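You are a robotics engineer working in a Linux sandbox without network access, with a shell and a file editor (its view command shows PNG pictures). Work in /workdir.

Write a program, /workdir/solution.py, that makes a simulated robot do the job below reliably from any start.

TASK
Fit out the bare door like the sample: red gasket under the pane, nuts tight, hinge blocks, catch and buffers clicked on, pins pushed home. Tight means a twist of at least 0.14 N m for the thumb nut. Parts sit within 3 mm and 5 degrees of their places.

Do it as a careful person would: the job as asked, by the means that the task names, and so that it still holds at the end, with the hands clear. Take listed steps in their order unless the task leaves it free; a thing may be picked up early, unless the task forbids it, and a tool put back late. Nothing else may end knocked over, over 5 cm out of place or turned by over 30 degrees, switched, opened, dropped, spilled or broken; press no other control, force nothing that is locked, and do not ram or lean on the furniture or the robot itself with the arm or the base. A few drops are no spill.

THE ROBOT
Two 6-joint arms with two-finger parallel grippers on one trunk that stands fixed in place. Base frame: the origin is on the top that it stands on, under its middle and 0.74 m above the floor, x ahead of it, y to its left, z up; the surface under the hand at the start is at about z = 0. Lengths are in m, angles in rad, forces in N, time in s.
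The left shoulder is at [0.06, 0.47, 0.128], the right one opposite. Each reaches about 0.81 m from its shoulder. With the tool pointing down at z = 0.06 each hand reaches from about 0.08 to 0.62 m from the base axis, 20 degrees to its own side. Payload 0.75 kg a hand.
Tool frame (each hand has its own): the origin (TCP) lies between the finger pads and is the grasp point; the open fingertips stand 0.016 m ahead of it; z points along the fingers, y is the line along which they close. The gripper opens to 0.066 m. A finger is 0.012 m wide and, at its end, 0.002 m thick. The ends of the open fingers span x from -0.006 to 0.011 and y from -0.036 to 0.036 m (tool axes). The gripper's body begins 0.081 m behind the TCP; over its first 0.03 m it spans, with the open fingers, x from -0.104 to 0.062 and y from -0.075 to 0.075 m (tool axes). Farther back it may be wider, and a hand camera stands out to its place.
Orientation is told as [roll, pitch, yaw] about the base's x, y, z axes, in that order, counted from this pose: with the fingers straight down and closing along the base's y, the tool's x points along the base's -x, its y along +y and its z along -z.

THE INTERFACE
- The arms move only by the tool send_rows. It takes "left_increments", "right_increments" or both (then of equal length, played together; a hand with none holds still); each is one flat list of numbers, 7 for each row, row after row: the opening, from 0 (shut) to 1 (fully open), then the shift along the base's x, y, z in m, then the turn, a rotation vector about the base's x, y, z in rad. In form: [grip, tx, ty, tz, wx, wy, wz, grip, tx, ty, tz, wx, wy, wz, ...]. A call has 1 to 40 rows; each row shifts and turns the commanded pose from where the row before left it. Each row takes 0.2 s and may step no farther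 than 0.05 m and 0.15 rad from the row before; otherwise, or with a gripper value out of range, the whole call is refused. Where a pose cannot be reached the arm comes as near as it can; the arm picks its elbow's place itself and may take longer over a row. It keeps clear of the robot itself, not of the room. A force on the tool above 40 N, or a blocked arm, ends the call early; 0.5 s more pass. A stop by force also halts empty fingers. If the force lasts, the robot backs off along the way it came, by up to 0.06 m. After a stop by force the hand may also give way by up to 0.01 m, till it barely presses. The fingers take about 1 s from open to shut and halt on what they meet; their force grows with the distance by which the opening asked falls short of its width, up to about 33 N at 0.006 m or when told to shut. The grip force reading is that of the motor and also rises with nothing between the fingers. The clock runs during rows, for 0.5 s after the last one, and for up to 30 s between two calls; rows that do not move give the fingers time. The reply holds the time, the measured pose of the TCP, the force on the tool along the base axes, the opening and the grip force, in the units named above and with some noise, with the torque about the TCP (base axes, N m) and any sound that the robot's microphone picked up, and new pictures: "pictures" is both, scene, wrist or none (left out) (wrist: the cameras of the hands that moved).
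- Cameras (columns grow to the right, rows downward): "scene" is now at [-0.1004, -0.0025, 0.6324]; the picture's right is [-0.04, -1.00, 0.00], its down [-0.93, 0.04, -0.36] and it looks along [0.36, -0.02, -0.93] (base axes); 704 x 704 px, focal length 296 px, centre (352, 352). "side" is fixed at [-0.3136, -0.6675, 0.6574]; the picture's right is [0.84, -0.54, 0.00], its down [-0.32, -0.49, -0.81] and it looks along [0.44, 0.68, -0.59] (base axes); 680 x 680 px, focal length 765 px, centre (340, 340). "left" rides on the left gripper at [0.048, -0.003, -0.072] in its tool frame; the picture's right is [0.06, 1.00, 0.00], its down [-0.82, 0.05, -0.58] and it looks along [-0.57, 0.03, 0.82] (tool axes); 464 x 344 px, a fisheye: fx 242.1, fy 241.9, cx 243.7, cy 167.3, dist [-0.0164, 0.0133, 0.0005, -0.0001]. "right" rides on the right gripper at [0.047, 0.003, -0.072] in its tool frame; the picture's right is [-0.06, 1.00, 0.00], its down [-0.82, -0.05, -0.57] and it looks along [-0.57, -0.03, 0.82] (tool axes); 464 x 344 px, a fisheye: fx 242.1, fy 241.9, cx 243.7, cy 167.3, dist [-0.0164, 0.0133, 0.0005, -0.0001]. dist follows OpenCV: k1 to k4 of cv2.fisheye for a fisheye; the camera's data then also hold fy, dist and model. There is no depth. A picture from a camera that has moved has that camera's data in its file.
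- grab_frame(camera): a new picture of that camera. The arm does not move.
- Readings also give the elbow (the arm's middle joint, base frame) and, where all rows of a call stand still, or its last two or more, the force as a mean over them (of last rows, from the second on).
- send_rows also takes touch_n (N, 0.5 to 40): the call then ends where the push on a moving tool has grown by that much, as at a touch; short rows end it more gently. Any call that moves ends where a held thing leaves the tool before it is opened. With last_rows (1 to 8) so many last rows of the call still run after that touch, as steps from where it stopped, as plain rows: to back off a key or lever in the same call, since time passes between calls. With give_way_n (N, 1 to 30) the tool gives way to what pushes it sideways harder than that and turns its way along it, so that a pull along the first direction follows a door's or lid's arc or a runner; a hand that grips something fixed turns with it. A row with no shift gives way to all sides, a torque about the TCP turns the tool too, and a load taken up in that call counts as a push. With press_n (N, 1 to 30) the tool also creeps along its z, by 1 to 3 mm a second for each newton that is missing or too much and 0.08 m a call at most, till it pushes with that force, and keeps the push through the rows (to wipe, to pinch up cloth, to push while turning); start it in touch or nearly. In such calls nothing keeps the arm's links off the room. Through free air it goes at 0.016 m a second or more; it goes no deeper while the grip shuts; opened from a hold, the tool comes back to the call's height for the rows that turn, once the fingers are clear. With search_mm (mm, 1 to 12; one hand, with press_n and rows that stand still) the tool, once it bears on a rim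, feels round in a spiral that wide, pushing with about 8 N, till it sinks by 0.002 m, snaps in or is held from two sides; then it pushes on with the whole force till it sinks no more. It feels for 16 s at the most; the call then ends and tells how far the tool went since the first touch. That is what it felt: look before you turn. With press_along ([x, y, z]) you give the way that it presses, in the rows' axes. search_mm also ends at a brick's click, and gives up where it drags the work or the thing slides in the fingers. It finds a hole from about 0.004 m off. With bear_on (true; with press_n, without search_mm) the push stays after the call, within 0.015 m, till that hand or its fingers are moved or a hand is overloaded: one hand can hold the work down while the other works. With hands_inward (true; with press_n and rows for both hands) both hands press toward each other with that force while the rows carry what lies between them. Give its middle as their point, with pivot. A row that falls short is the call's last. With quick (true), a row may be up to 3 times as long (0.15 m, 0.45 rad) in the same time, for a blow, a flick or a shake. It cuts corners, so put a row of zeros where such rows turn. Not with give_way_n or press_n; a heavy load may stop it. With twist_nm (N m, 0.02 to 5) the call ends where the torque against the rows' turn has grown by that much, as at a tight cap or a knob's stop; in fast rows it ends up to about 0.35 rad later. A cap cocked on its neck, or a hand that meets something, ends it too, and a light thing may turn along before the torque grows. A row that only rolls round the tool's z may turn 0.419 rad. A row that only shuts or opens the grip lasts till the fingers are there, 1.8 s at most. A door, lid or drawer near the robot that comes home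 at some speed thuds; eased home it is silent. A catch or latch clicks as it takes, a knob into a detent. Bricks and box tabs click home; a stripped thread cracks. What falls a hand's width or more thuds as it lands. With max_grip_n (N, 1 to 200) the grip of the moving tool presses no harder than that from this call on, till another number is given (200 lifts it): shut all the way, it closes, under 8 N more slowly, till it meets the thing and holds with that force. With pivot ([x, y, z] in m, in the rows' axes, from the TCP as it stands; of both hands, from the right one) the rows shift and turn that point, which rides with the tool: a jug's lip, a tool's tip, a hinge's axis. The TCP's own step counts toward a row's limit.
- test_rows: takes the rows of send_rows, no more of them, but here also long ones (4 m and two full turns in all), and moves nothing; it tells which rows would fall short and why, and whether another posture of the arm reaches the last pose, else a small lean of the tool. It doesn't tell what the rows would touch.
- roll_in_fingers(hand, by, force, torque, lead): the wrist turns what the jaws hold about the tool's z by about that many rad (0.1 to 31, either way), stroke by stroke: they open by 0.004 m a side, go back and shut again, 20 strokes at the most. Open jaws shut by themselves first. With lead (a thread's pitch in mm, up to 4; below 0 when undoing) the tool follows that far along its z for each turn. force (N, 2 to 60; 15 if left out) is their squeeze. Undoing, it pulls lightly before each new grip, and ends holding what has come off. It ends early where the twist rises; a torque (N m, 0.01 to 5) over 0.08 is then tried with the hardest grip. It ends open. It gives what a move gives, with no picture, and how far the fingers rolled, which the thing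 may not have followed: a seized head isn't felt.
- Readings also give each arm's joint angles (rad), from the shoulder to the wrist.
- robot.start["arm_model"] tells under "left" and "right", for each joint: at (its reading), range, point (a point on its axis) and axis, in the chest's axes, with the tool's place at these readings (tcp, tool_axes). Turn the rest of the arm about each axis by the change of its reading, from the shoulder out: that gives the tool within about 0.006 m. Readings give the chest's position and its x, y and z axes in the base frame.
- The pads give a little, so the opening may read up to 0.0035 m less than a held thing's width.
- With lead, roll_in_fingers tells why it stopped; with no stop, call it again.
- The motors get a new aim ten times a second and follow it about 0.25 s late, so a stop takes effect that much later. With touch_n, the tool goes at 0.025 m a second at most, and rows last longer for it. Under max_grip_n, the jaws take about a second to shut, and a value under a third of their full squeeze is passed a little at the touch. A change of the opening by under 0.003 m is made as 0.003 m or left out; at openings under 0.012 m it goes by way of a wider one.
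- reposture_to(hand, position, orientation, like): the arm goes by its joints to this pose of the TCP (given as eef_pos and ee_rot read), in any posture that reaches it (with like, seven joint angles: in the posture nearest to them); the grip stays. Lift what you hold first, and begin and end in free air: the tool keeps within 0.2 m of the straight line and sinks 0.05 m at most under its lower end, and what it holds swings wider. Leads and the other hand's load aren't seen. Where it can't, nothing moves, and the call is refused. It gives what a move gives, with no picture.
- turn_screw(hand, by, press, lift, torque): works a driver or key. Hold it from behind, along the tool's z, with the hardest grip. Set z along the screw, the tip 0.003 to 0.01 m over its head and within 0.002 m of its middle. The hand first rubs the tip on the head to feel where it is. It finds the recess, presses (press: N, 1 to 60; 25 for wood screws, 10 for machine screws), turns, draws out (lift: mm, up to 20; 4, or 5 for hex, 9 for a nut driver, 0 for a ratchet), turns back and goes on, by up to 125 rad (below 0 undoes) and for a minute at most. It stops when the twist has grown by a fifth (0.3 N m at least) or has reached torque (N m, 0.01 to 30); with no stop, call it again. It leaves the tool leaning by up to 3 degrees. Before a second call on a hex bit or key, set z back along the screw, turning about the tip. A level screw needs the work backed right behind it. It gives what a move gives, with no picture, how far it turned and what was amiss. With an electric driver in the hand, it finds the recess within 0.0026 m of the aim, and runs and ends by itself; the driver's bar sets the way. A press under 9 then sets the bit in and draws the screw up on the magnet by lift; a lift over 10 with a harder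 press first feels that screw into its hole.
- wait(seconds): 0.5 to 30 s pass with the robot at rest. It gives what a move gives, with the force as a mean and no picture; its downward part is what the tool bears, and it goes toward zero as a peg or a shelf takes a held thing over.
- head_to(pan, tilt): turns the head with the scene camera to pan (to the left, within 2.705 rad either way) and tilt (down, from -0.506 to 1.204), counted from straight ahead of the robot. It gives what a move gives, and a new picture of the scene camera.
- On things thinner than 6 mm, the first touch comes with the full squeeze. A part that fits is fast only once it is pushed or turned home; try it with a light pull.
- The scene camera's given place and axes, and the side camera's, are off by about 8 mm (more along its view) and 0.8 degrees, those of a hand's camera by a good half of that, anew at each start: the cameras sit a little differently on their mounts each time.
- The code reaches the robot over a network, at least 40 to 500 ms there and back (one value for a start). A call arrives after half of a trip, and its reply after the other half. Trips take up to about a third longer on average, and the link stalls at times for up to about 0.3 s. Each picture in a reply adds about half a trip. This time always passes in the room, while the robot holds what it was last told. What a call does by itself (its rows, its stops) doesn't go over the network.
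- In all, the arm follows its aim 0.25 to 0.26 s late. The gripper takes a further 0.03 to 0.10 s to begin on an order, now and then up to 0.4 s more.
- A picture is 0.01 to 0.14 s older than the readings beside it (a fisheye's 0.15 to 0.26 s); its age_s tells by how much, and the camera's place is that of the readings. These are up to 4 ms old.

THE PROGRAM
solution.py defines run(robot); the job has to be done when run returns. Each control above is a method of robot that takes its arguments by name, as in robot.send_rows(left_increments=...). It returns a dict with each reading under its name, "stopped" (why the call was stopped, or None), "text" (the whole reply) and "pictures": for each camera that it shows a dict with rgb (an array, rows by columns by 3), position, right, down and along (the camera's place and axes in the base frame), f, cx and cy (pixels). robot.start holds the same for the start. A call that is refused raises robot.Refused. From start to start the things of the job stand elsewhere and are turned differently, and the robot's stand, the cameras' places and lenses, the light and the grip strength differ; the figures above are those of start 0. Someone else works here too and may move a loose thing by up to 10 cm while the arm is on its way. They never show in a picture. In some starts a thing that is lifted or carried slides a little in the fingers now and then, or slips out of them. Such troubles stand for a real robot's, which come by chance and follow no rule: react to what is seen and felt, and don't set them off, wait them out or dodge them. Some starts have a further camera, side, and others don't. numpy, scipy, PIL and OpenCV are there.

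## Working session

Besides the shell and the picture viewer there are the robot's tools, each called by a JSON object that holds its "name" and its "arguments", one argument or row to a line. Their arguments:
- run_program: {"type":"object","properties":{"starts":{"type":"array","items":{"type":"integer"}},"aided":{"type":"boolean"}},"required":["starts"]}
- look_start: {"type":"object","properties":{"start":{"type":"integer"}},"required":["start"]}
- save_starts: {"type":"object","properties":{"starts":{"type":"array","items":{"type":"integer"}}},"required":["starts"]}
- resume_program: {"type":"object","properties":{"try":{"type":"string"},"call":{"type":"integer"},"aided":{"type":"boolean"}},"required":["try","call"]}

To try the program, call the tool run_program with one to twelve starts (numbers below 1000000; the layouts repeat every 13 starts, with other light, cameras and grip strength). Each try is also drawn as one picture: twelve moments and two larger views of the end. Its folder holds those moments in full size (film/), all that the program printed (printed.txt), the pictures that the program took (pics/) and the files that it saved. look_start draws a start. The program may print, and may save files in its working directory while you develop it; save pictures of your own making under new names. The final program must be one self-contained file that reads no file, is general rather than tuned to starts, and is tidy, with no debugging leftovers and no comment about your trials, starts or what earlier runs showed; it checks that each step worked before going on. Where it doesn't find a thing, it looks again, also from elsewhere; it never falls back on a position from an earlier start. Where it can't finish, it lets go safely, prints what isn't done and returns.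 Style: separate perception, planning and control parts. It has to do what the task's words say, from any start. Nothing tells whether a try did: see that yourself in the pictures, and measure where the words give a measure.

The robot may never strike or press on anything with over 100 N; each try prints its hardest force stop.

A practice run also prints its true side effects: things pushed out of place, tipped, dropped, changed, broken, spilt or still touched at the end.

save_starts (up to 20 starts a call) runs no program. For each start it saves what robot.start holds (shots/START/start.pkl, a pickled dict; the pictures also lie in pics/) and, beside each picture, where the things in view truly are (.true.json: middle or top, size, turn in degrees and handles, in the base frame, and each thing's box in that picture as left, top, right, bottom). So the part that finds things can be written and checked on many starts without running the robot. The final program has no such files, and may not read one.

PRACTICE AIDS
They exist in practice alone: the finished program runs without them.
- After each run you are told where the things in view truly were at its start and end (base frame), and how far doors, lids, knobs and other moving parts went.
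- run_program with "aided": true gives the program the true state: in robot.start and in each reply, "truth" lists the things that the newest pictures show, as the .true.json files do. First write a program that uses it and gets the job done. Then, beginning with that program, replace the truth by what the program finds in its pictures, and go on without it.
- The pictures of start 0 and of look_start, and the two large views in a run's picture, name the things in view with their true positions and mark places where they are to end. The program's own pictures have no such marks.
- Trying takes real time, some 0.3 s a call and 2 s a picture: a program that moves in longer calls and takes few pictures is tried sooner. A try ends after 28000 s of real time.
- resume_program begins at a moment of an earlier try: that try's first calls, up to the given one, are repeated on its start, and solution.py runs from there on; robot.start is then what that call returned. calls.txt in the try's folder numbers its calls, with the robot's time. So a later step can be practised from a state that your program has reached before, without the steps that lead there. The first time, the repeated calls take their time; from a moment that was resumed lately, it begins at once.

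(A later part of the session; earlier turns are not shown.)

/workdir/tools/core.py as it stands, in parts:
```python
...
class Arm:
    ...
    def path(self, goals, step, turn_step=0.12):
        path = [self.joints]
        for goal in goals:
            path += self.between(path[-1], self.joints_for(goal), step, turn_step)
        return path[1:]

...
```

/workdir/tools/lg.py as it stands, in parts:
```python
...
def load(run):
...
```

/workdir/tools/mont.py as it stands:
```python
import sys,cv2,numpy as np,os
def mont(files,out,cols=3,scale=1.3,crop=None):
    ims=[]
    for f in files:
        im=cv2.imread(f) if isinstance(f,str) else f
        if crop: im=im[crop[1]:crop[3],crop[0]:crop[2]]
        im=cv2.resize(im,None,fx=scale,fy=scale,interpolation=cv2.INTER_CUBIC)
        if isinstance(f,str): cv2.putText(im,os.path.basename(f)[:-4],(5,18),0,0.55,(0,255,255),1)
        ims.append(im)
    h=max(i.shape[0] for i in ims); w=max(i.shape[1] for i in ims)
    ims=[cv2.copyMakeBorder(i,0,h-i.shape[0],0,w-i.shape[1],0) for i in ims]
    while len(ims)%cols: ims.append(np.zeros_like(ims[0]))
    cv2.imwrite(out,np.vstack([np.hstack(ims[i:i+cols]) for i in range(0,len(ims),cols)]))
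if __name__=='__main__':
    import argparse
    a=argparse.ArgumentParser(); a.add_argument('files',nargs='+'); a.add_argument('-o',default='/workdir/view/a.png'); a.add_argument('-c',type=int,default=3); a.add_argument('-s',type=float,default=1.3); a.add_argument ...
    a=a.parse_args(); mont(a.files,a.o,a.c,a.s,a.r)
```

```bash
cd /workdir; sed -n 290,550p src/65_fitter.py
```

```text
            snapped = arm.touch(raised(goal, 0.002)) and self.snaps(arm, (21, 27, 33))
            note('  pressed from above', snapped, arm.miss(goal) * 1e3)  #DEV
            arm.move(raised(arm.pose, 0.015), hover(arm.pose), step=0.015)
            if not snapped:
                raise Lost("it does not snap on", Part(seat.kind, self.calibration.door @ seat.pose(), "steel"))


class Screwing(Handler):
    """The thumb nuts. Twists are counted beyond the drag of the wrist and of the thread."""

    TIGHT, AMPLE = 0.14, 0.2    # N m; weak fingers slip before the twist is ample, and then try several times
    TURNS = 6                   # about as many lie between the thread's start and the glazing bar
    OPENING = 0.034

    def __init__(self, rig, lookout):
        super().__init__(rig, lookout)
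        self.stroke = None      # the least and the greatest roll of the wrist
        self.turned, self.drags, self.twists, self.stiff = 0.0, [0.07], [], False

    def put(self, arm, seat):
        self.present(arm, seat, (0, 0, 0.02))
        self.stroke = first, last = plan_stroke(arm, self.stand)
        note('  stroke %.2f %.2f' % (first, last))  #DEV
        if last - first < 1.5:
            raise Trouble("there is no room to turn it")
        arm.roll_to(min(first + 2.6, last), still=1)
        arm.find_axis(first)
        pose = seat.pose(yaw_of(inverse(self.calibration.door) @ arm.pose @ arm.held))
        self.glance(arm, self.goal(arm, raised(pose, 0.02)))
        self.enter(arm, seat, pose)
        if self.short_of(arm, pose)[2] > 0.0058 and arm.force[2] < 5:
            arm.steer(arm.held[:3, 3], self.goal(arm, raised(pose, 0.004)))
        arm.ease_off()
        arm.grasp, self.turned, self.twists, self.stiff = None, 0.0, [], False

    @property
    def tight(self):
        best = max(self.twists, default=0)
        return best > self.AMPLE or len(self.twists) >= (3 if best > 1.2 * self.TIGHT else 5)

    def finish(self, arm, seat):
        """Run the nut down its stud, stroke by stroke, and tighten it."""
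        def say(text): note('  ', text, (inverse(self.calibration.door @ seat.pose()) @ arm.pose @ frame((0, 0, TIP)))[:3, 3] * 1e3 - [0, 0, arm.overhang * 1e3], 'lean', arm.pose[:2, 2] * 1e3, 'roll %.2f' % arm.roll, 'F', arm.force, 'Tz %.3f' % arm.torque[2], 'w %.1f' % (arm.width * 1e3))  #DEV
        say('rests')  #DEV
        if not self.grips(arm) and self.height(arm, seat) is None:
            raise Lost("it is not on its stud", Part(NUT, self.calibration.door @ seat.pose(), "steel"))
        first, last = self.stroke
        for _ in range(int(2 * np.pi * (self.TURNS + 2) / (last - first)) + 7):
            if self.tight:
                break
            if not self.grips(arm):
                self.grip_anew(arm, seat, first)
                say('regripped')  #DEV
            if not self.stiff:
                self.stiff = bool(arm.roll_to(last, 0.2, twist_nm=0.1)["stopped"])
                say('stopped' if self.stiff else 'turned')  #DEV
                self.drags += [arm.torque[2]] * (not self.stiff)
            if self.stiff and arm.roll < last - 0.5:
                self.tighten(arm)
            self.turned += arm.roll - first
            self.let_go(arm, seat)
        else:
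            raise Trouble("it does not get tight")
        height = self.height(arm, seat)
        note('  SEATED turns %.2f' % (self.turned / 2 / np.pi), 'twists', np.array(self.twists) * 1e3)  #DEV
        if self.turned < 2 * np.pi * (self.TURNS - 0.7) and (height is None or height > 0.0025):
            self.twists = []
            raise Trouble("it jams before it is down")
        if max(self.twists) < self.TIGHT:
            print(f"The {seat} slips in the fingers at {max(self.twists):.2f} N m.")

    @staticmethod
    def grips(arm):
        return arm.opening == 0 and arm.width > 0.6 * NUT.size[0]

    def height(self, arm, seat):
        """Look from above how high the nut stands over the glazing bar. None if it is not on its stud."""
        arm.opening = self.OPENING
        view = self.look_over(arm, seat)
        for again in (False, True):
            if again:
                view = self.lookout.look_at_door(arm, hover(arm.pose @ flat(0.015, 0), 0.11))
            pose = raised(self.calibration.door @ seat.pose(), 0.002)
            fit = fit_pose(view, NUT, pose, [3e-4, 3e-4, 0.004, 0.005, 0.005, 0], (8, 4, 2))
            note('  nut height', fs(fit), fit.values * 1e3 + [0, 0, 2, 0, 0, 0] if fit else '')  #DEV
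            if fit and fit.share > 0.5:
                return 0.002 + fit.values[2]
        return None

    def tips_over_bar(self, arm, seat, height, point):
        """The upright pose that has a point of the tool on the stud's axis, at a height over the glazing bar."""
        place = apply(self.calibration.door, seat.place) + UP * (height + arm.overhang)
        return hand_pose(*place, yaw_of(arm.pose @ FINGERS_DOWN)) @ frame(-point)

    def let_go(self, arm, seat):
        """Open the fingers and lift them well off the glazing bar; first off the nut if they have slipped from it."""
        arm.ease_off()
        if not self.grips(arm):
            arm.move(raised(arm.pose, 0.02), step=0.008)
        arm.grip(self.OPENING)
        rise = arm.miss(self.tips_over_bar(arm, seat, 0.011, TIP * UP))[2]
        if rise > 0.003:
            arm.steer(TIP * UP, raised(arm.pose, rise))

    def grip_anew(self, arm, seat, roll):
        """Roll back, and shut the fingers round the nut again, wherever the door has crept.

        To spin it, it is taken on the wrist's axis; to tighten it, deep in the middle of the pads."""
        self.calibration.doubt(self.calibration.DOOR, 0.001, 0.01)
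        if not self.lookout.see_door(arm, arm.view(arm.roll_to(roll, still=2, pictures="wrist"))):
            self.look_over(arm, seat)
        point, height = (FINGERTIPS, 0.005) if self.stiff else (TIP * UP, 0.0065)
        goal = self.tips_over_bar(arm, seat, height, point)
        miss = arm.miss(goal, point)
        lean = miss[3:5] - arm.fine_turns(miss[:3], miss[5], point)[1]
        if length(lean) > 0.03 or length(miss[:2]) > 0.006 or miss[2] < -0.02:
            arm.move(raised(arm.pose, max(0.018 + miss[2], 0)), step=0.008)
            arm.aim(goal, point, 0.018 * UP)
            arm.steer(point, raised(goal, 0.016))
        for _ in range(4):
            miss = arm.miss(goal, point)
            note('    centre', miss * 1e3)  #DEV
            if length(miss[:2]) < 0.0009 and abs(miss[2]) < 0.0025:
                break
            arm.steer(point, raised(goal, -miss[2] * (abs(miss[2]) < 0.0025)))
        arm.grip(0)
        if not self.grips(arm):
            raise Trouble("the fingers miss it")

    def tighten(self, arm):
        """Turn on in small steps, until the twist is ample or the fingers have slipped over one of the nut's edges."""
        felt, twist = [], 0.0
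        while len(felt) < 17 and twist < self.AMPLE and arm.roll < 2.95 and self.grips(arm):
            arm.roll_to(arm.roll + 0.04, still=1)
            felt.append(arm.torque[2] - np.median(self.drags))
            twist = max(twist, np.sum(felt[-3:]) / 3)
        note('   felt', np.round(np.array(felt) * 1e2).astype(int), 'twist %.3f' % twist, 'drag %.3f' % np.median(self.drags), 'w %.1f' % (arm.width * 1e3))  #DEV
        if twist > 0.09:
            self.twists.append(twist)
        elif self.grips(arm) and not self.twists:
            self.stiff = False


class Pinning(Handler):
    """The hinge pins. The other hand holds the loose door down while a pin is pushed."""

    def __init__(self, rig, lookout):
        super().__init__(rig, lookout)
        self.shortfall = 0.0    # how far the pin has still to go

    @staticmethod
    def bears(arm):
        return arm.pose[2, 3] < 0.07 and arm.force[2] > 10

    def hold_door(self, arm, seat):
        """Press the door down by its other hinge block, unless the hand does so already."""
        for force in (18, 15, 12):
            if self.bears(arm):
                break
            door = self.calibration.door
            plan = plan_hold(arm, self.stand, door, seat)
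            if not plan:
                break
            arm.opening = 0
            self.lookout.see_door(arm, arm.look(*plan[1], raised(plan[0], 0.02)))
            goal = raised(self.calibration.door @ inverse(door) @ plan[0], arm.overhang)
            arm.move(raised(goal, 0.005), step=0.008)
            arm.press(force, rows=12, bear_on=True)
            note('  helper miss', arm.miss(goal) * 1e3, 'F', arm.force, 'joints', arm.joints)  #DEV
        if not self.bears(arm):
            raise Trouble("no hand can hold the door down")

    def free_door(self, arm):
        if self.bears(arm):
            arm.press(1)
            arm.move(raised(arm.pose @ frame((0, 0, -0.02)), 0.01), step=0.012)
        arm.park()

    def shove(self, arm, along, forces, distance):
        """Push along a direction with one force after the other, until the hand has gone the distance."""
        start = apply(arm.pose, FINGERTIPS)
        for force in forces:
            arm.press(force, along, rows=10)
            note('  shove', force, 'gone %.1f' % (1e3 * (apply(arm.pose, FINGERTIPS) - start) @ along), (apply(arm.pose, FINGERTIPS) - start) * 1e3, 'F', arm.force, 'helper', self.rig.other(arm).force)  #DEV
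            if (apply(arm.pose, FINGERTIPS) - start) @ along > distance:
                break
        arm.press(1, along)

    def put(self, arm, seat):
        """Find the hole with the pin's tip, and push the pin in as far as the fingers let it."""
        pose = self.present(arm, seat, (-seat.entry - 0.006, 0, 0))
        for trial in self.TRIALS[1:]:
            self.hold_door(self.rig.other(arm), seat)
            self.glance(arm, arm.pose)
            tip, along = apply(arm.held, (PIN_TIP, 0, PIN.size[2] / 2)), (self.calibration.door @ pose)[:3, 0]
            rim = self.goal(arm, pose @ frame((-seat.entry, *trial)))
            arm.aim(rim, tip, -0.004 * along)
            for depth in (-0.002, -0.001, 0.004):
                arm.steer(tip, frame(depth * along) @ rim)
                note('  pin at', depth * 1e3, -arm.miss(rim, tip) @ np.kron(np.eye(2), (self.calibration.door @ pose)[:3, :3]) * 1e3, 'F', arm.force)  #DEV
            self.shove(arm, along, (8, 11, 13, 15), 0.017 + arm.miss(rim, tip)[:3] @ along)
            self.calibration.doubt(self.calibration.DOOR, 0.003, 0.02)
            seen = self.glance(arm, arm.pose)
            self.shortfall = -self.short_of(arm, pose)[0]
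            note('  pin short', self.short_of(arm, pose) * 1e3, seen)  #DEV
            if self.shortfall < seat.entry - (0.009 if seen else 0.016):
                self.release(arm)
                return
            arm.move(self.goal(arm, pose @ flat(-seat.entry - 0.007, 0)), step=0.004)
        raise Trouble("it does not go in")

    def finish(self, arm, seat):
        """Push the pin home, harder each time, until it is seen to be there."""
        for forces in ((9, 13), (12, 15), (15, 18)):
            self.push(arm, seat, forces)
            self.shortfall = self.measure(arm, seat)
            if self.shortfall < 0.002:
                return
        raise Trouble("it does not go home")

    def push(self, arm, seat, forces):
        """Push the pin from behind its head with shut fingers. The hand stays low, under the other one."""
        def behind():
            pose = self.calibration.door @ seat.pose() @ flat(-0.036 - self.shortfall, 0, arm.overhang)
            return pose @ Grasp(PIN).tool

        helper, along = self.rig.other(arm), (self.calibration.door @ seat.pose())[:3, 0]
        arm.move(raised(arm.pose, 0.018), step=0.009)
        arm.opening = 0
        arm.move(*[hover(behind())] * (not self.bears(helper)), raised(behind(), 0.018), step=0.02)
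        self.hold_door(helper, seat)
        arm.aim(behind(), FINGERTIPS, 0.005 * UP)
        arm.steer(FINGERTIPS, behind())
        note('  behind', arm.miss(behind()) * 1e3, 'F', arm.force)  #DEV
        self.shove(arm, along, forces, self.shortfall + 0.01)
        back = frame(-0.005 * along) @ arm.pose
        arm.move(back, raised(back, 0.02), step=0.008)
        self.free_door(helper)

    def measure(self, arm, seat):
        """How far the pin has still to go."""
        self.look_over(arm, seat)
        arm.opening = FULL_OPENING
        for again in (False, True):
            if again:
                self.lookout.find_door(arm)
            plan = plan_pin_view(arm, self.stand, self.calibration.door, seat)
            if not plan:
                raise Trouble("it cannot be looked at")
            view = self.lookout.look_at_door(arm, *plan[1], plan[0])
            shortfall = pin_shortfall(view, self.calibration.door @ seat.pose())
            note('  SEATED shortfall %.1f' % (shortfall * 1e3 if shortfall is not None else np.nan))  #DEV
            if shortfall is not None:
                return shortfall
        raise Lost("it is not in its block", Part(PIN, self.calibration.door @ seat.pose(), "steel"))
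```

```bash
cd /workdir; ls runs/018_start45; grep -n "TAKE\|PLACE\|TROUBLE" runs/018_start45/notes.txt | head -60
```

```text
calls.txt
film
film.png
log.pkl
notes.txt
pics
printed.txt
solution.py
26:[43 92s] TAKE left gasket [ 288.1  322.0   16.0]
32:[52 106s] PLACE left gasket at (0, 0) mm on the door
40:[60 120s] TAKE left pane [ 370.6  311.1   16.0]
46:[69 136s] PLACE left pane at (0, 0) mm on the door
57:[79 152s] TAKE left glazing bar [ 152.8  273.4    0.0]
63:[88 164s] PLACE left glazing bar at (0, 31) mm on the door
80:[102 184s] TAKE left glazing bar [   5.6  200.3    0.0]
86:[111 198s] PLACE left glazing bar at (0, -31) mm on the door
99:[123 220s] TAKE right hinge block [ 266.0 -171.0    0.0]
110:[137 238s] PLACE right hinge block at (14, 0) mm on the door
120:[148 256s] TAKE left hinge block [ 191.1   48.0   12.0]
126:[157 268s] PLACE left hinge block at (-98, 52) mm on the door
143:[172 294s] TAKE right hinge block [ 266.0 -171.0    0.0]
150:[181 308s] PLACE right hinge block at (98, 52) mm on the door
213:[247 386s] TROUBLE it does not go in
215:[251 388s] PLACE right hinge block at (98, 52) mm on the door
278:[313 459s] TROUBLE it does not go in
282:[323 472s] TAKE right hinge block [ 188.7 -119.4    0.0]
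284:[329 476s] TROUBLE the hinge block is not where it was seen
285:[331 483s] TAKE right hinge block [ 181.1 -115.9    0.0]
287:[335 493s] TROUBLE the hinge block is not where it was seen
291:[347 516s] TAKE right hinge block [ 192.0 -119.5    0.0]
293:[351 521s] TROUBLE the hinge block is not where it was seen
296:[378 563s] TROUBLE no loose hinge block is to be found
299:[405 604s] TROUBLE no loose hinge block is to be found
302:[432 644s] TROUBLE no loose hinge block is to be found
305:[459 685s] TROUBLE no loose hinge block is to be found
308:[486 725s] TROUBLE no loose hinge block is to be found
```

```bash
cd /workdir; sed -n 99,110p runs/018_start45/notes.txt | cut -c1-220; sed -n 143,220p runs/018_start45/notes.txt | cut -c1-220
```

```text
[123 220s] TAKE right hinge block [ 266.0 -171.0    0.0]
[125 224s]   locate hinge block mat sur 1 share 0.73 56/81 13/25 61/81 25/25 [ -0.1  -0.0   0.0   0.0   0.0 -18.0]
[126 224s]   grasp turn 0 lean 0.0 crowd 0.00 1
[127 226s]   locate hinge block mat NONE [ 0.0  0.0  0.0  0.0  0.0 -0.0]
[129 228s]   locate hinge block mat sur 1 share 0.41 43/81 25/25 0/81 19/25 [-0.4 -0.8  0.0  0.0  0.0 61.3]
[129 228s]   locate hinge block mat NONE [ 0.0  0.0  0.0  0.0  0.0 -0.0]
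[131 230s]   locate hinge block mat sur 1 share 0.99 71/72 34/34 71/72 33/34 [ -0.0  -0.0   0.0   0.0   0.0 -22.8]
[132 230s]   grasp turn 0 lean 0.0 crowd 0.00 1
[133 232s]   locate hinge block mat sur 1 share 0.91 80/81 25/25 66/81 22/25 [-0.6  0.3  0.0  0.0  0.0  9.7]
[136 236s]   gripped w 17.1 miss [ 0.2  0.9  1.6 -1.3  1.5 10.8] F [ 1.0  0.2  5.2]
[137 238s]   held | sur 0 share 0.89 [-0.3 -0.0  0.4  1.2 -1.7  4.9] | sur 0 share 0.90 [-0.5 -0.0  0.9  1.5 -1.7  6.2] w 17.1
[137 238s] PLACE right hinge block at (14, 0) mm on the door
[172 294s] TAKE right hinge block [ 266.0 -171.0    0.0]
[174 298s]   locate hinge block mat sur 5 share 0.62 80/81 25/25 2/81 24/25 [-1.6 -2.2  0.0  0.0  0.0 83.1]
[175 298s]   grasp turn 0 lean 0.0 crowd 0.02 1
[176 303s]   locate hinge block mat sur 11 share 0.61 75/81 25/25 6/81 24/25 [ -0.4   2.6   0.0   0.0   0.0 -61.4]
[179 306s]   gripped w 23.2 miss [ 0.3  0.6  1.5  4.7 -0.7 -3.4] F [-1.1 -0.8  3.2]
[180 308s]   held | sur 9 share 0.37 [ -0.3  -0.9   0.2  -3.0 -53.5  12.6] | sur 7 share 0.85 [  -2.6    0.6    8.4    1.4 -172.3   12.2] w 23.2
[180 308s]   SLID
[181 308s] PLACE right hinge block at (98, 52) mm on the door
[183 312s]   door ok sur 3 share 0.95 69/69 28/38 93/94 29/29 [ 1.0  0.0  1.3 -1.5 -2.6 -1.5]
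[183 312s]   held | sur 4 share 0.64 [-0.4 -0.0 -0.1 -2.9 -5.8  3.0] | sur 0 share 0.70 [-0.4 -0.1 -1.0 -4.2  5.8  0.7] w 23.2
[184 314s]   door ok sur 1 share 0.95 68/68 93/101 9/10 [-0.1  0.3  0.0  0.2 -0.2 -0.1]
[184 314s]   held | sur 3 share 0.35 [-0.3  0.2 -0.2 -0.3 -2.3 -2.5] | sur 4 share 0.38 [ -5.7   0.0  -1.2   2.0 221.1  -1.5] w 23.2
[188 318s]     dip 6.0: 0.16 [  0.5   2.9  10.2] F [-0.6  2.1 19.0]
[189 319s]     dip 6.0: 0.44 [-0.5  0.2  7.6] F [-3.1  0.0 22.7]
[190 320s]     dip 6.0: 0.14 [-0.8 -0.3  6.8] F [-3.3 -2.7 28.0]
[190 320s]   enter [ 0.0  0.0] at [-0.6  0.6 10.6] tilt [12.6 -2.0 -0.1] F [-3.3 -2.7 28.0]
[191 322s]   door ok sur 0 share 1.00 63/63 92/92 [ 0.2 -0.0 -0.0  0.4 -0.6 -1.4]
[191 322s]   held | NONE  | sur 13 share 0.50 [-6.4  0.4 12.7 -6.5 77.6 -5.8] w 23.2
[193 324s]     dip 5.9: 0.00 [-0.8 -0.6  6.8] F [-2.7 -0.9 23.4]
[194 325s]     dip 5.9: 0.12 [-0.5 -0.1  6.0] F [-5.2 -7.2 28.2]
[194 325s]   enter [ 0.0  0.0] at [-0.3  0.4  9.9] tilt [-2.3  3.0  1.1] F [-5.2 -7.2 28.2]
[198 329s]     dip 6.0: 0.89 [-0.6  1.4  7.7] F [-2.1 -5.4  0.2]
[199 330s]     dip 6.0: 0.04 [-0.4  1.9  7.5] F [-3.3 -6.4  6.9]
[199 330s]   FELT error 3.0
[204 336s]     dip 5.9: 0.49 [-0.3  0.1  3.1] F [ 0.8 -0.4  6.6]
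[205 337s]     dip 5.9: 0.02 [-0.2  0.2  3.0] F [-2.1 -7.0 14.0]
[205 337s]   enter [ 0.0  0.0] at [ 0.1  0.3  6.8] tilt [-0.3  0.9 -5.8] F [-2.1 -7.0 14.0]
[207 339s]     dip 6.0: 0.63 [ 0.4 -0.1  2.7] F [ 0.7 -1.4  4.8]
[208 340s]     dip 6.0: 0.02 [ 0.4 -0.1  2.6] F [-1.5 -4.2 15.3]
[208 340s]   enter [ 1.1  0.0] at [ 1.2 -0.4  6.4] tilt [-5.5  6.8  2.6] F [-1.5 -4.2 15.3]
[210 342s]     dip 6.0: 0.21 [-0.2  0.9  2.9] F [-1.0 -2.8  5.4]
[211 344s]     dip 6.0: 0.01 [-0.2  0.9  2.9] F [-1.8 -5.1 13.1]
[211 344s]   enter [-1.0  0.5] at [-0.2  1.0  6.8] tilt [ 2.5  5.3 -2.6] F [-1.8 -5.1 13.1]
[213 346s]     dip 6.0: 0.42 [ 0.3  1.4  2.5] F [ 0.9  2.3  6.2]
[214 347s]     dip 6.0: 0.02 [ 0.2  1.3  2.4] F [-1.6 -0.8 11.4]
[214 347s]   enter [ 0.7 -0.8] at [ 2.0 -0.6  6.3] tilt [-6.4 17.1 -4.8] F [-1.6 -0.8 11.4]
[215 348s]   door ok sur 0 share 0.94 68/68 10/21 101/102 13/13 [ 0.2 -0.1  0.1  1.0  0.4  0.3]
[215 348s]   held | sur 1 share 0.23 [ 0.2 -0.1  0.1  0.6  2.1 -1.4] | sur 17 share 0.62 [ -8.2   0.3   7.1  13.0 379.1  -5.3] w 23.2
[217 351s]     dip 6.0: 0.37 [ 0.4  0.9  3.0] F [-0.3 -1.3  5.9]
[218 352s]     dip 6.0: 0.01 [ 0.3  0.9  2.9] F [ 0.5 -2.3 11.8]
[218 352s]   enter [-0.3  1.1] at [ 0.7  1.1  6.7] tilt [-5.3 -3.4 -0.3] F [ 0.5 -2.3 11.8]
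[220 354s]     dip 5.9: 0.24 [-0.6  1.0  2.9] F [-1.6 -4.1  4.6]
[221 355s]     dip 5.9: 0.01 [-0.6  1.0  2.8] F [-3.0 -6.4 11.3]
[221 355s]   enter [-0.2 -1.1] at [ 0.5 -0.1  6.7] tilt [-0.1 10.9  2.5] F [-3.0 -6.4 11.3]
[223 358s]     dip 6.0: 0.85 [ 0.5  0.4  3.1] F [ 0.0 -0.9  0.6]
[224 359s]     dip 6.0: 0.08 [ 0.4  0.3  2.6] F [-1.5 -3.4  9.8]
[224 359s]   enter [ 0.6  0.9] at [ 1.1  0.6  6.5] tilt [-5.0  9.9  2.9] F [-1.5 -3.4  9.8]
[226 361s]     dip 6.0: 0.11 [-0.2  0.8  2.3] F [-1.4 -6.9  5.9]
[227 362s]     dip 6.0: 0.01 [-0.2  1.0  2.3] F [-3.9 -7.5 12.6]
[227 362s]   enter [ 2.0  0.0] at [ 2.8  0.6  6.1] tilt [-8.4 17.0  1.1] F [-3.9 -7.5 12.6]
[229 365s]     dip 6.0: 0.87 [ 1.3  1.0  3.2] F [-0.4 -3.6  0.6]
[230 366s]     dip 6.0: 0.01 [ 1.2  1.0  3.1] F [-0.3 -4.9  9.0]
[230 366s]   enter [-1.8  0.9] at [-0.4  0.1  6.9] tilt [ 7.1  7.4 -2.3] F [-0.3 -4.9  9.0]
[231 367s]   door ok sur 0 share 0.98 67/67 100/104 6/6 [ 0.1  0.1 -0.1  0.6 -0.3 -0.2]
[231 367s]   held | sur 1 share 0.15 [ 0.2  0.1  0.1 -2.1  2.2 -0.3] | sur 10 share 0.51 [ -5.7  -0.1   8.1  13.2 212.2  -3.8] w 23.2
[234 370s]     dip 6.0: 0.46 [ 0.1  0.6  2.4] F [ 0.3  1.0  9.6]
[235 372s]     dip 6.0: 0.01 [ 0.1  0.6  2.3] F [-0.6 -0.8 14.9]
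[235 372s]   enter [ 1.3 -1.5] at [ 1.9 -1.4  6.2] tilt [-2.7 -5.4  2.2] F [-0.6 -0.8 14.9]
[237 374s]     dip 5.9: 0.33 [ 0.3 -0.3  3.2] F [-1.9 -4.9  7.3]
[238 375s]     dip 5.9: 0.02 [ 0.3 -0.1  3.1] F [-2.8 -8.5 16.2]
[238 375s]   enter [-0.5  1.9] at [-0.5  1.7  7.0] tilt [ -4.4 -23.6   0.7] F [-2.8 -8.5 16.2]
[240 377s]     dip 6.0: 0.05 [ 0.8  2.4  2.4] F [-0.9 -1.8  6.5]
[241 379s]     dip 6.0: 0.01 [ 0.8  2.4  2.3] F [-1.5 -2.7 13.0]
[241 379s]   enter [-0.4 -2.0] at [ 2.1 -1.8  6.2] tilt [-5.0 -5.7 -0.7] F [-1.5 -2.7 13.0]
[243 381s]     dip 6.0: 0.62 [ 0.9  0.1  2.6] F [ 0.3 -3.8  3.3]
[244 382s]     dip 6.0: 0.01 [ 0.9  0.2  2.5] F [-0.8 -5.4 12.1]
[244 382s]   enter [ 1.2  1.6] at [ 1.7  0.9  6.4] tilt [ -9.2 -27.2  -1.6] F [-0.8 -5.4 12.1]
[246 385s]     dip 5.9: 0.42 [-0.2  0.3  3.1] F [-1.0 -2.3  6.6]
[247 386s]     dip 5.9: 0.01 [-0.2  0.5  3.0] F [-1.0 -3.6 12.4]
[247 386s]   enter [-1.8 -1.0] at [-1.4 -0.6  6.9] tilt [  3.9 -22.1   1.2] F [-1.0 -3.6 12.4]
[247 386s] TROUBLE it does not go in
[249 388s]   held | NONE  | sur 3 share 0.75 [  0.9   0.1   6.8  -0.7 -20.6  -5.3] w 23.2
[251 388s] PLACE right hinge block at (98, 52) mm on the door
[254 390s]   door ok sur 0 share 0.92 69/69 29/39 85/94 34/34 [-0.1 -0.2  0.2 -0.8  0.0  0.2]
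[254 390s]   held | NONE  | sur 3 share 0.61 [  0.9   0.1   7.2  -0.4 -27.5  -3.4] w 23.2
[255 392s]   door ok sur 1 share 0.96 68/68 1/3 99/103 12/13 [ 0.3  0.4  0.0 -0.1 -0.0 -0.4]
[255 392s]   held | sur 1 share 0.20 [ 0.2 -0.0  0.1 -2.9 -0.6 -1.5] | sur 9 share 0.54 [ -6.5  -0.1   7.5  -3.0 285.7  -2.1] w 23.2
[257 394s]     dip 5.9: 0.60 [-0.2 -0.2  2.9] F [ 1.5  0.5  7.4]
```

```bash
cd /workdir; cat tools/pics.py; cat /tmp/t1.py; cat /tmp/t3.py; cat tools/lg.py
```

```text
from lg import *
from mont import mont
import argparse
a=argparse.ArgumentParser(); a.add_argument('items',nargs='+'); a.add_argument('-c',type=int,default=4); a.add_argument('-s',type=float,default=0.9); a.add_argument('-r',type=int,nargs=4); a.add_argument('-g',type=float,default=0.8)
a=a.parse_args(); ims=[]
for it in a.items:
    run,sel=it.split(':'); L=load(run.replace('_','_start') if 'start' not in run else run)
    want=set()
    for s in sel.split(','):
        lo,_,hi=s.partition('-'); want|=set(range(int(lo),int(hi or lo)+1))
    for e in L:
        if e['n'] in want:
            for k,v in e['r']['pictures'].items():
                im=cv2.imread(v['file']); im=(255*(im/255.)**a.g).astype(np.uint8)
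                if k=='scene': im=im[170:514,120:584]
                if a.r: im=im[a.r[1]:a.r[3],a.r[0]:a.r[2]]
                im=cv2.resize(im,None,fx=a.s,fy=a.s,interpolation=cv2.INTER_CUBIC); cv2.putText(im,f"{run}:{e['n']}",(3,im.shape[0]-5),0,0.5,(0,255,255),1); ims.append(im)
mont(ims,'/workdir/view/a.png',min(a.c,len(ims)),1.0)
import sys; sys.path.insert(0,'/workdir/tools')
from lg import *
run,a,b=sys.argv[1],int(sys.argv[2]),int(sys.argv[3]); pat=sys.argv[4]
L=load(run.replace('_','_start'))
for e in L:
    if a<=e['n']<=b:
        kw={k:(len(v)//7 if 'incr' in k else v) for k,v in e.get('kw',{}).items()}
        t=[(x['name'],np.round(np.array(x['centre'])*1e3).astype(int).tolist(),x['yaw'],x.get('tilt')) for x in (e['r'].get('truth') or []) if any(p in x['name'] for p in pat.split(','))]
        print(e['n'],e['name'],kw,list(e['r']['pictures']),t, e['r'].get('stopped') or '')
import sys; sys.path.insert(0,'/workdir/tools')
from lg import *
run,a,b,side=sys.argv[1],int(sys.argv[2]),int(sys.argv[3]),sys.argv[4]
L=load(run.replace('_','_start'))
for e in L:
    r=e['r']
    if a<=e['n']<=b and side+'_eef_pos' in r:
        rows=np.array(e['kw'].get(side+'_increments',[0]*7)).reshape(-1,7)
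        d=[x for x in (r.get('truth') or []) if 'bare' in x['name']]
        print(e['n'],'g%.0f n%d'%(rows[0,0]*66,len(rows)),'cmd',rows[:,1:4].sum(0)*1e3,'%.2f'%rows[:,6].sum(),'pos',np.array(r[side+'_eef_pos'])*1e3,'rot',np.array(r[side+'_ee_rot'])[:2]*1e3,'F',np.array(r[side+'_contact_force']),'Tz %.2f w %.1f'%(r[side+'_ft_torque'][2],r[side+'_grip_width']*1e3),(np.round(np.array(d[0]['centre'][:2])*1e3),d[0]['yaw']) if d else '', 'STOP' if r['stopped'] else '')
import sys,pickle,glob,os; sys.path.insert(0,'/workdir/tools')
from core import *
np.set_printoptions(precision=1,suppress=True,linewidth=220,floatmode='fixed',sign=' ')
def load(run):
    L=[]; f=open(f'/workdir/runs/{run}/log.pkl','rb')
    while True:
        try: L.append(pickle.load(f))
        except (EOFError,pickle.UnpicklingError): break
    files=sorted(glob.glob(f'/workdir/runs/{run}/pics/*.png'),key=lambda p:int(os.path.basename(p).split('_')[0]))
    by={}
    for p in files: by.setdefault(os.path.basename(p)[:-4].split('_')[1],[]).append(p)
    cnt={}
    for e in L:
        for k,v in e['r']['pictures'].items():
            i=cnt.get(k,0); cnt[k]=i+1
            v['file']=by[k][i] if i<len(by.get(k,[])) else None
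    return L
def pic(e,cam):
    v=dict(e['r']['pictures'][cam]); v['rgb']=cv2.imread(v['file'])[...,::-1]; return v
def start_of(L):
    r=dict(L[0]['r']); r['pictures']={k:pic(L[0],k) for k in r['pictures']}; return r
def joints_of(ch,r,h): return ch.solve(read_pose(r,h),np.array(r[h+'_joint angles'])[Chain.MOVING])
def calib_at(L,i,st=None):
    """calibration as it was before call i+1 (after learning from picture i)"""
    C=Calibration(st or start_of(L)); p=L[min(i+1,len(L)-1)]['pre']; C.state=p['state'].copy(); C.covariance=p['cov'].copy(); C.window_open=p['window']; return C
```

```bash
cd /workdir; ./py tools/pics.py 018_45:125,127,129,131,174,176,180,184 -s 0.9 -c 4; ./py /tmp/t1.py 018_45 172 182 "hinge block"; ./py /tmp/t1.py 018_45 123 128 "hinge block"
```

```text
172 send_rows {'left_increments': 17} [] [('hinge block', [190, -119, 9], -127.0, 90), ('hinge block', [284, 131, 18], -112.0, 0)] 
173 test_rows {'right_increments': 18} [] [('hinge block', [190, -119, 9], -127.0, 90), ('hinge block', [284, 131, 18], -112.0, 0)] 
174 send_rows {'right_increments': 17, 'pictures': 'wrist'} ['right'] [('hinge block', [190, -119, 9], -127.0, 90), ('hinge block', [284, 131, 18], -112.0, 0)] 
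175 test_rows {'right_increments': 11} [] [('hinge block', [190, -119, 9], -127.0, 90), ('hinge block', [284, 131, 18], -112.0, 0)] 
176 send_rows {'right_increments': 16, 'pictures': 'wrist'} ['right'] [('hinge block', [190, -119, 9], -127.0, 90), ('hinge block', [284, 131, 18], -112.0, 0)] 
177 send_rows {'right_increments': 4} [] [('hinge block', [190, -119, 9], -127.0, 90), ('hinge block', [284, 131, 18], -112.0, 0)] 
178 send_rows {'right_increments': 3} [] [('hinge block', [190, -119, 9], -127.0, 90), ('hinge block', [284, 131, 18], -112.0, 0)] 
179 send_rows {'right_increments': 1} [] [('hinge block', [188, -120, 9], -127.0, 90), ('hinge block', [284, 131, 18], -112.0, 0)] 
180 send_rows {'right_increments': 5, 'pictures': 'wrist'} ['right'] [('hinge block', [189, -119, 66], -127.0, 90), ('hinge block', [284, 131, 18], -112.0, 0)] 
181 test_rows {'right_increments': 11} [] [('hinge block', [189, -118, 66], -127.0, 90), ('hinge block', [284, 131, 18], -112.0, 0)] 
182 test_rows {'right_increments': 11} [] [('hinge block', [189, -118, 66], -127.0, 90), ('hinge block', [284, 131, 18], -112.0, 0)] 
123 send_rows {'left_increments': 25} [] [('hinge block', [270, -173, 16], -120.0, 0), ('hinge block', [149, -120, 16], -125.0, 0)] 
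124 test_rows {'right_increments': 18} [] [('hinge block', [270, -173, 16], -120.0, 0), ('hinge block', [149, -120, 16], -125.0, 0)] 
125 send_rows {'right_increments': 17, 'pictures': 'wrist'} ['right'] [('hinge block', [270, -173, 16], -120.0, 0), ('hinge block', [149, -120, 16], -125.0, 0)] 
126 test_rows {'right_increments': 7} [] [('hinge block', [270, -173, 16], -120.0, 0), ('hinge block', [149, -120, 16], -125.0, 0)] 
127 send_rows {'right_increments': 4, 'pictures': 'wrist'} ['right'] [('hinge block', [190, -119, 9], -127.0, 90), ('hinge block', [149, -120, 16], -125.0, 0)] 
128 test_rows {'right_increments': 8} [] [('hinge block', [190, -119, 9], -127.0, 90), ('hinge block', [149, -120, 16], -125.0, 0)] 
```

View /workdir/view/a.png

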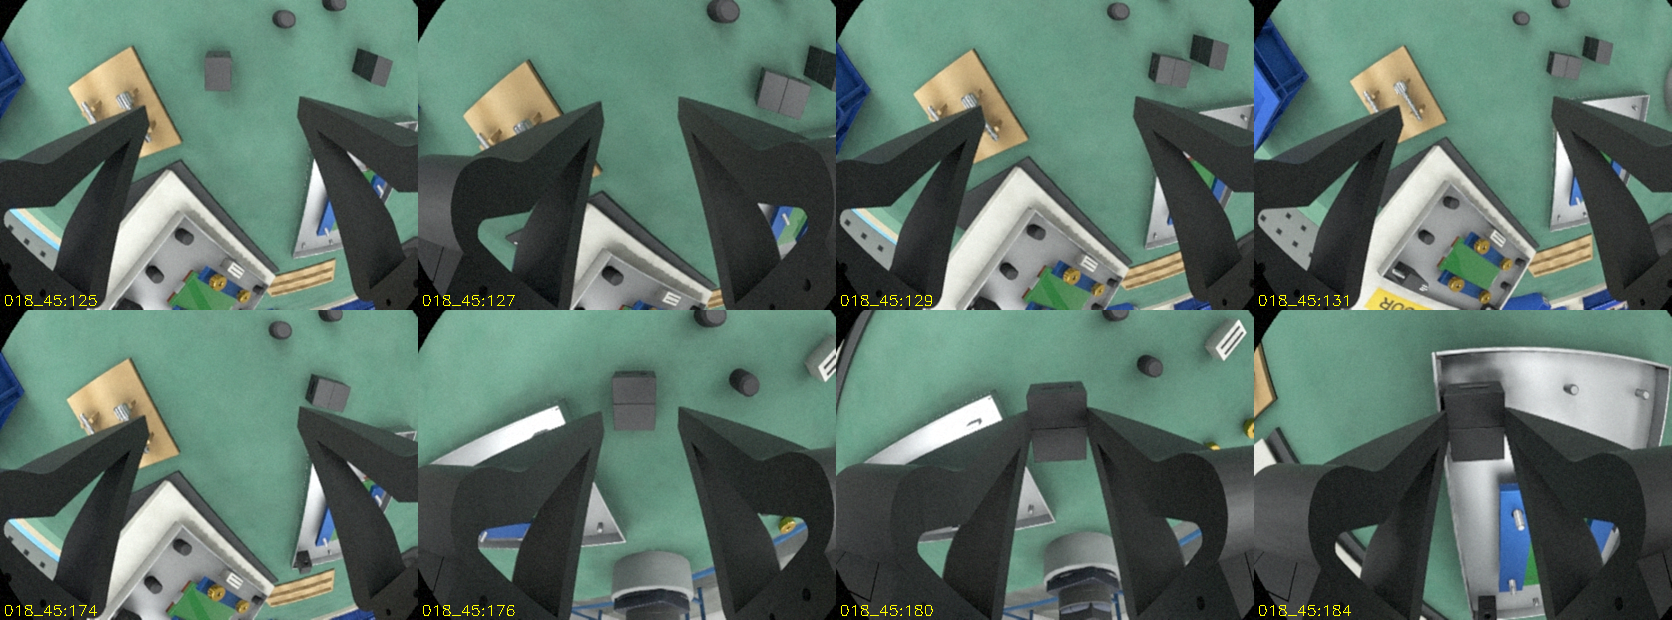

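```bash
cd /workdir; cat > tools/events.py <<'EOF'
"""moves by others, slips and topples in the logged runs"""
from lg import *
import re
for d in sorted(glob.glob('/workdir/runs/0*_start*')):
    run=os.path.basename(d)
    if len(sys.argv)>1 and run[:3] not in sys.argv[1:]: continue
    try: L=load(run)
    except Exception as ex: continue
    out=[]; seen=set()
    for e in L:
        r=e['r']
        if r.get('stopped') and 'left the tool' in str(r['stopped']): out.append('%d:LEFT(%s)'%(e['n'],e.get('tag','')))
        if r.get('heard') and 'thud' in str(r['heard']): out.append('%d:thud'%e['n'])
        for x in (r.get('truth') or []):
            if x.get('tilt',0) and 'tilt' in x and x['tilt']>35 and x['centre'][2]<0.035 and 'sample' not in x['name'] and 'pin' not in x['name'] and x['name'] not in seen:
                seen.add(x['name']); out.append('%d:TILT %s %s %s'%(e['n'],x['name'],np.round(np.array(x['centre'])*1e3).astype(int).tolist(),x['tilt']))
    print(run,len(L),' '.join(out)[:400])
EOF
./py tools/events.py
```

```text
005_start0 60 
005_start1 67 
005_start2 66 
005_start3 60 
005_start4 66 
005_start5 60 
006_start0 187 110:TILT glazing bar [244, -33, 12] 90 182:TILT thumb nut [189, -96, 9] 180
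006_start1 157 131:TILT laser window pane [191, 74, 18] 36
006_start2 85 
006_start4 124 51:TILT hinge block [193, -25, 14] 90
006_start5 115 
006_start7 158 
007_start0 48 
007_start1 47 
007_start2 47 
007_start3 48 
008_start0 2 
008_start1 2 
008_start2 2 
009_start0 61 
009_start1 208 
009_start2 262 164:LEFT(place thumb nut)
009_start3 144 
009_start4 80 
009_start5 91 
010_start0 191 
010_start1 273 
010_start2 221 111:LEFT(place glazing bar)
010_start3 178 117:LEFT(take gasket) 118:LEFT(take gasket)
010_start4 214 
010_start5 235 50:LEFT(take gasket)
011_start2 1033 292:LEFT(place thumb nut) 370:TILT thumb nut [226, -38, 9] 180 412:LEFT(place thumb nut) 950:LEFT(place thumb nut) 977:LEFT(place thumb nut)
011_start20 651 
011_start21 763 
011_start22 770 
011_start23 428 408:LEFT(place thumb nut)
011_start24 828 429:LEFT(place thumb nut)
011_start26 874 48:LEFT(take gasket)
011_start27 978 48:LEFT(take gasket) 49:LEFT(take gasket) 66:LEFT(take gasket) 87:LEFT(place pane) 431:LEFT(place thumb nut) 442:LEFT(place thumb nut) 717:LEFT(place thumb nut) 823:LEFT(place thumb nut) 847:LEFT(place thumb nut) 860:LEFT(place thumb nut)
012_start26 909 50:LEFT(take gasket)
012_start27 1548 49:LEFT(take gasket)
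013_start29 79 51:LEFT(take gasket)
013_start30 71 49:LEFT(take gasket)
013_start31 140 
013_start32 1137 50:LEFT(take gasket)
013_start38 1239 310:LEFT(place thumb nut)
013_start40 173 49:LEFT(take gasket)
014_start38 146 
015_start31 151 49:LEFT(take gasket)
015_start38 239 
016_start41 861 50:LEFT(take gasket)
016_start42 1388 
016_start43 913 
016_start44 1153 
016_start45 1202 
016_start46 966 
016_start47 930 
016_start48 812 49:LEFT(take gasket)
016_start49 972 
016_start50 954 50:LEFT(take gasket)
016_start51 1173 
016_start53 998 
017_start41 495 60:LEFT(place gasket) 61:LEFT(place gasket) 77:LEFT(take gasket) 101:LEFT(take gasket)
017_start42 351 
017_start43 348 
017_start44 333 
017_start45 376 
017_start46 459 79:LEFT(place gasket)
017_start47 406 
017_start48 667 54:LEFT(place gasket) 119:LEFT(take glazing bar)
017_start49 348 
017_start50 503 50:LEFT(take gasket) 51:LEFT(take gasket) 70:LEFT(take gasket)
017_start51 313 
017_start53 367 
018_start26 312 
018_start42 357 50:LEFT(take gasket)
018_start43 121 54:LEFT(place gasket) 76:LEFT(take gasket) 98:LEFT(take gasket) 120:LEFT(take gasket)
018_start44 291 50:LEFT(take gasket)
018_start45 487 127:TILT hinge block [190, -119, 9] 90
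018_start46 748 
018_start47 321 69:LEFT(place pane)
018_start48 301 50:LEFT(take gasket)
018_start50 328 50:LEFT(take gasket)
018_start53 172 53:LEFT(place gasket)
```

```bash
cd /workdir; for d in runs/01[1-8]_start*; do echo "$(basename $d): $(grep -h 'TROUBLE\|SLID' $d/notes.txt | sed -e 's/\[\([0-9]*\) [0-9]*s\] *TROUBLE/\1/' -e 's/\[\([0-9]*\) [0-9]*s\] *SLID/\1S/' | cut -c1-60 | head -8 | tr '\n' ';')"; done | cut -c1-330
```

```text
011_start2: 108S;284 it does not get tight;316 it is not on its stud;320 the thumb nut is not where it was seen;787 it does not get tight;995 it is not on its stud;1001 the thumb nut is not where it was seen;1008 the thumb nut is not where it was seen;
011_start20: 245 it is not on its stud;251 the thumb nut is not where it was seen;340 it does not go in;344S;411 it does not go in;412S;480 it does not go in;565 it does not go in;
011_start21: 128 it does not lie in its place;365 it is not on its stud;371 the thumb nut is not where it was seen;454 it does not go in;523 it does not go in;593 it does not go in;680 it does not go in;753 it does not go in;
011_start22: 91S;717 the hinge pin is not where it was seen;741 the hinge pin is not where it was seen;746 the hinge pin is not where it was seen;751 the hinge pin is not where it was seen;756 the hinge pin is not where it was seen;761 the hinge pin is not where it was seen;766 the hinge pin is not where it was seen;
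011_start23: 408 the right hand was stopped: stopped in row 3 (right hand;420 the right hand was stopped: stopped in row 3 (right hand;424 the right hand cannot get there;424 the right hand cannot get there;424 the right hand cannot get there;424 the right hand cannot get there;424 the right hand cannot get there;
011_start24: 109S;152 the right hand cannot get there;180 the right hand cannot get there;224 the right hand cannot get there;251 the right hand cannot get there;278 the right hand cannot get there;442 it is not on its stud;446 the thumb nut is not where it was seen;
011_start26: 557 the catch is out of the right hand's reach;598 the catch is out of the right hand's reach;823 the left hand was stopped: stopped in row 18 (left hand);845 the left hand was stopped: stopped in row 18 (left hand);850 the hinge pin is not where it was seen;855 the hinge pin is not where it was seen;860 the hinge p
011_start27: 49 the left hand was stopped: stopped in row 3 (left hand): ;53 the gasket has left the hand;57 the gasket is not where it was seen;87 the left hand was stopped: stopped in row 22 (left hand):;138S;204 the thumb nut is not where it was seen;459 it does not get tight;734 it does not get tight;
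012_start26: 340 the thumb nut is not where it was seen;439 the right hand falls short;657 the catch is not where it was seen;
012_start27: 875 no hand can bring it there;940S;947 no hand can bring it there;1022 no hand can bring it there;1096 no hand can bring it there;1171 no hand can bring it there;1247 no hand can bring it there;1323 no hand can bring it there;
013_start29: 68 the door is not to be found;76 the door is not to be found;76 the left hand cannot get there;76 the left hand cannot get there;76 the left hand cannot get there;76 the left hand cannot get there;76 the left hand cannot get there;76 the left hand cannot get there;
013_start30: 66 the door is not to be found;68 the left hand was stopped: stopped in row 7 (left hand): ;68 the left hand cannot get there;68 the left hand cannot get there;68 the left hand cannot get there;68 the left hand cannot get there;68 the left hand cannot get there;68 the left hand cannot get there;
013_start31: 65 the door is not to be found;73 the door is not to be found;81 the door is not to be found;89 the door is not to be found;97 the door is not to be found;105 the door is not to be found;113 the door is not to be found;121 the door is not to be found;
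013_start32: 
013_start38: 544 the right hand falls short;944 the catch is out of the right hand's reach;1005 the catch is not where it was seen;1047 the catch is not where it was seen;1074 no loose catch is to be found;1101 no loose catch is to be found;1128 no loose catch is to be found;1155 no loose catch is to be found;
013_start40: 73 it does not lie in its place;80 the gasket is not where it was seen;89 the gasket is not where it was seen;98 the gasket is not where it was seen;107 the gasket is not where it was seen;116 the gasket is not where it was seen;125 the gasket is not where it was seen;134 the gasket is not where it was seen;
014_start38: 
015_start31: 
015_start38: 106S;127S;198 it does not go in;200S;
016_start41: 
016_start42: 1279 no hand can hold the door down;1284 no hand can hold the door down;1306 no hand can hold the door down;1311 no hand can hold the door down;1316 no hand can hold the door down;1340 no hand can hold the door down;1345 no hand can hold the door down;1350 no hand can hold the door down;
016_start43: 
016_start44: 83 it does not lie in its place;792 it does not go home;829 it does not go home;867 it does not go home;905 it does not go home;943 it does not go home;984 it does not go home;1022 it does not go home;
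016_start45: 1090 no hand can hold the door down;1095 no hand can hold the door down;1118 no hand can hold the door down;1123 no hand can hold the door down;1128 no hand can hold the door down;1150 no hand can hold the door down;1155 no hand can hold the door down;1160 no hand can hold the door down;
016_start46: 834 the left hand was stopped: stopped in row 3 (left hand):;873 it does not go home;
016_start47: 561S;780 it does not go home;818 it does not go home;857 it does not go home;
016_start48: 93S;219S;674 the right hand falls short;
016_start49: 679S;
016_start50: 128 it does not go in;188 it does not go in;243S;915 the right hand was stopped: stopped in row 2 (left hand);
016_start51: 424 the right hand falls short;
016_start53: 
017_start41: 61 the left hand was stopped: stopped in row 2 (left hand): ;94 it does not lie in its place;
017_start42: 
017_start43: 
017_start44: 
017_start45: 191S;
017_start46: 79 the left hand was stopped: stopped in row 6 (left hand): ;83 the gasket has left the hand;88 the gasket is not where it was seen;98S;405 the right hand cannot get there;406 the right hand cannot get there;422 the right hand cannot get there;423 the right hand cannot get there;
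017_start47: 
017_start48: 54 the left hand was stopped: stopped in row 21 (left hand):;76S;119 the left hand was stopped: stopped in row 6 (left hand):;120 the glazing bar has left the hand;355 it does not go home;389 it does not go home;423 it does not go home;457 it does not go home;
017_start49: 
017_start50: 51 the left hand was stopped: stopped in row 1 (left hand): ;55 the gasket has left the hand;60 the gasket is not where it was seen;70 the left hand was stopped: stopped in row 2 (left hand): ;108S;434 it does not go in;445 the door is not to be found;463S;
017_start51: 
017_start53: 291 the right hand cannot get there;293 the right hand cannot get there;314 the right hand cannot get there;316 the right hand cannot get there;318 the right hand cannot get there;338 the right hand cannot get there;340 the right hand cannot get there;342 the right hand cannot get there;
018_start26: 
018_start42: 
018_start43: 54 the left hand was stopped: stopped in row 20 (left hand):;58 the gasket has left the hand;63 the gasket is not where it was seen;76 the left hand was stopped: stopped in row 4 (left hand): ;80 the gasket has left the hand;85 the gasket is not where it was seen;98 the left hand was stopped: stopped in row 4 (left 
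018_start44: 
018_start45: 180S;247 it does not go in;313 it does not go in;329 the hinge block is not where it was seen;335 the hinge block is not where it was seen;351 the hinge block is not where it was seen;378 no loose hinge block is to be found;405 no loose hinge block is to be found;
018_start46: 210S;493 it does not go home;558 it does not go home;625 it does not go home;649 it is not in its block;654 the hinge pin is not where it was seen;660 the hinge pin is not where it was seen;666 the hinge pin is not where it was seen;
018_start47: 69 the left hand was stopped: stopped in row 12 (left hand):;70 the pane has left the hand;92S;
018_start48: 91S;
018_start50: 118 the glazing bar is not where it was seen;133S;
018_start53: 53 the left hand was stopped: stopped in row 10 (left hand):;54 the gasket has left the hand;63 the left hand was stopped: stopped in row 3 (left hand): ;73 the left hand was stopped: stopped in row 3 (left hand): ;83 the left hand was stopped: stopped in row 4 (left hand): ;100 the gasket cannot be made out;121 the
```

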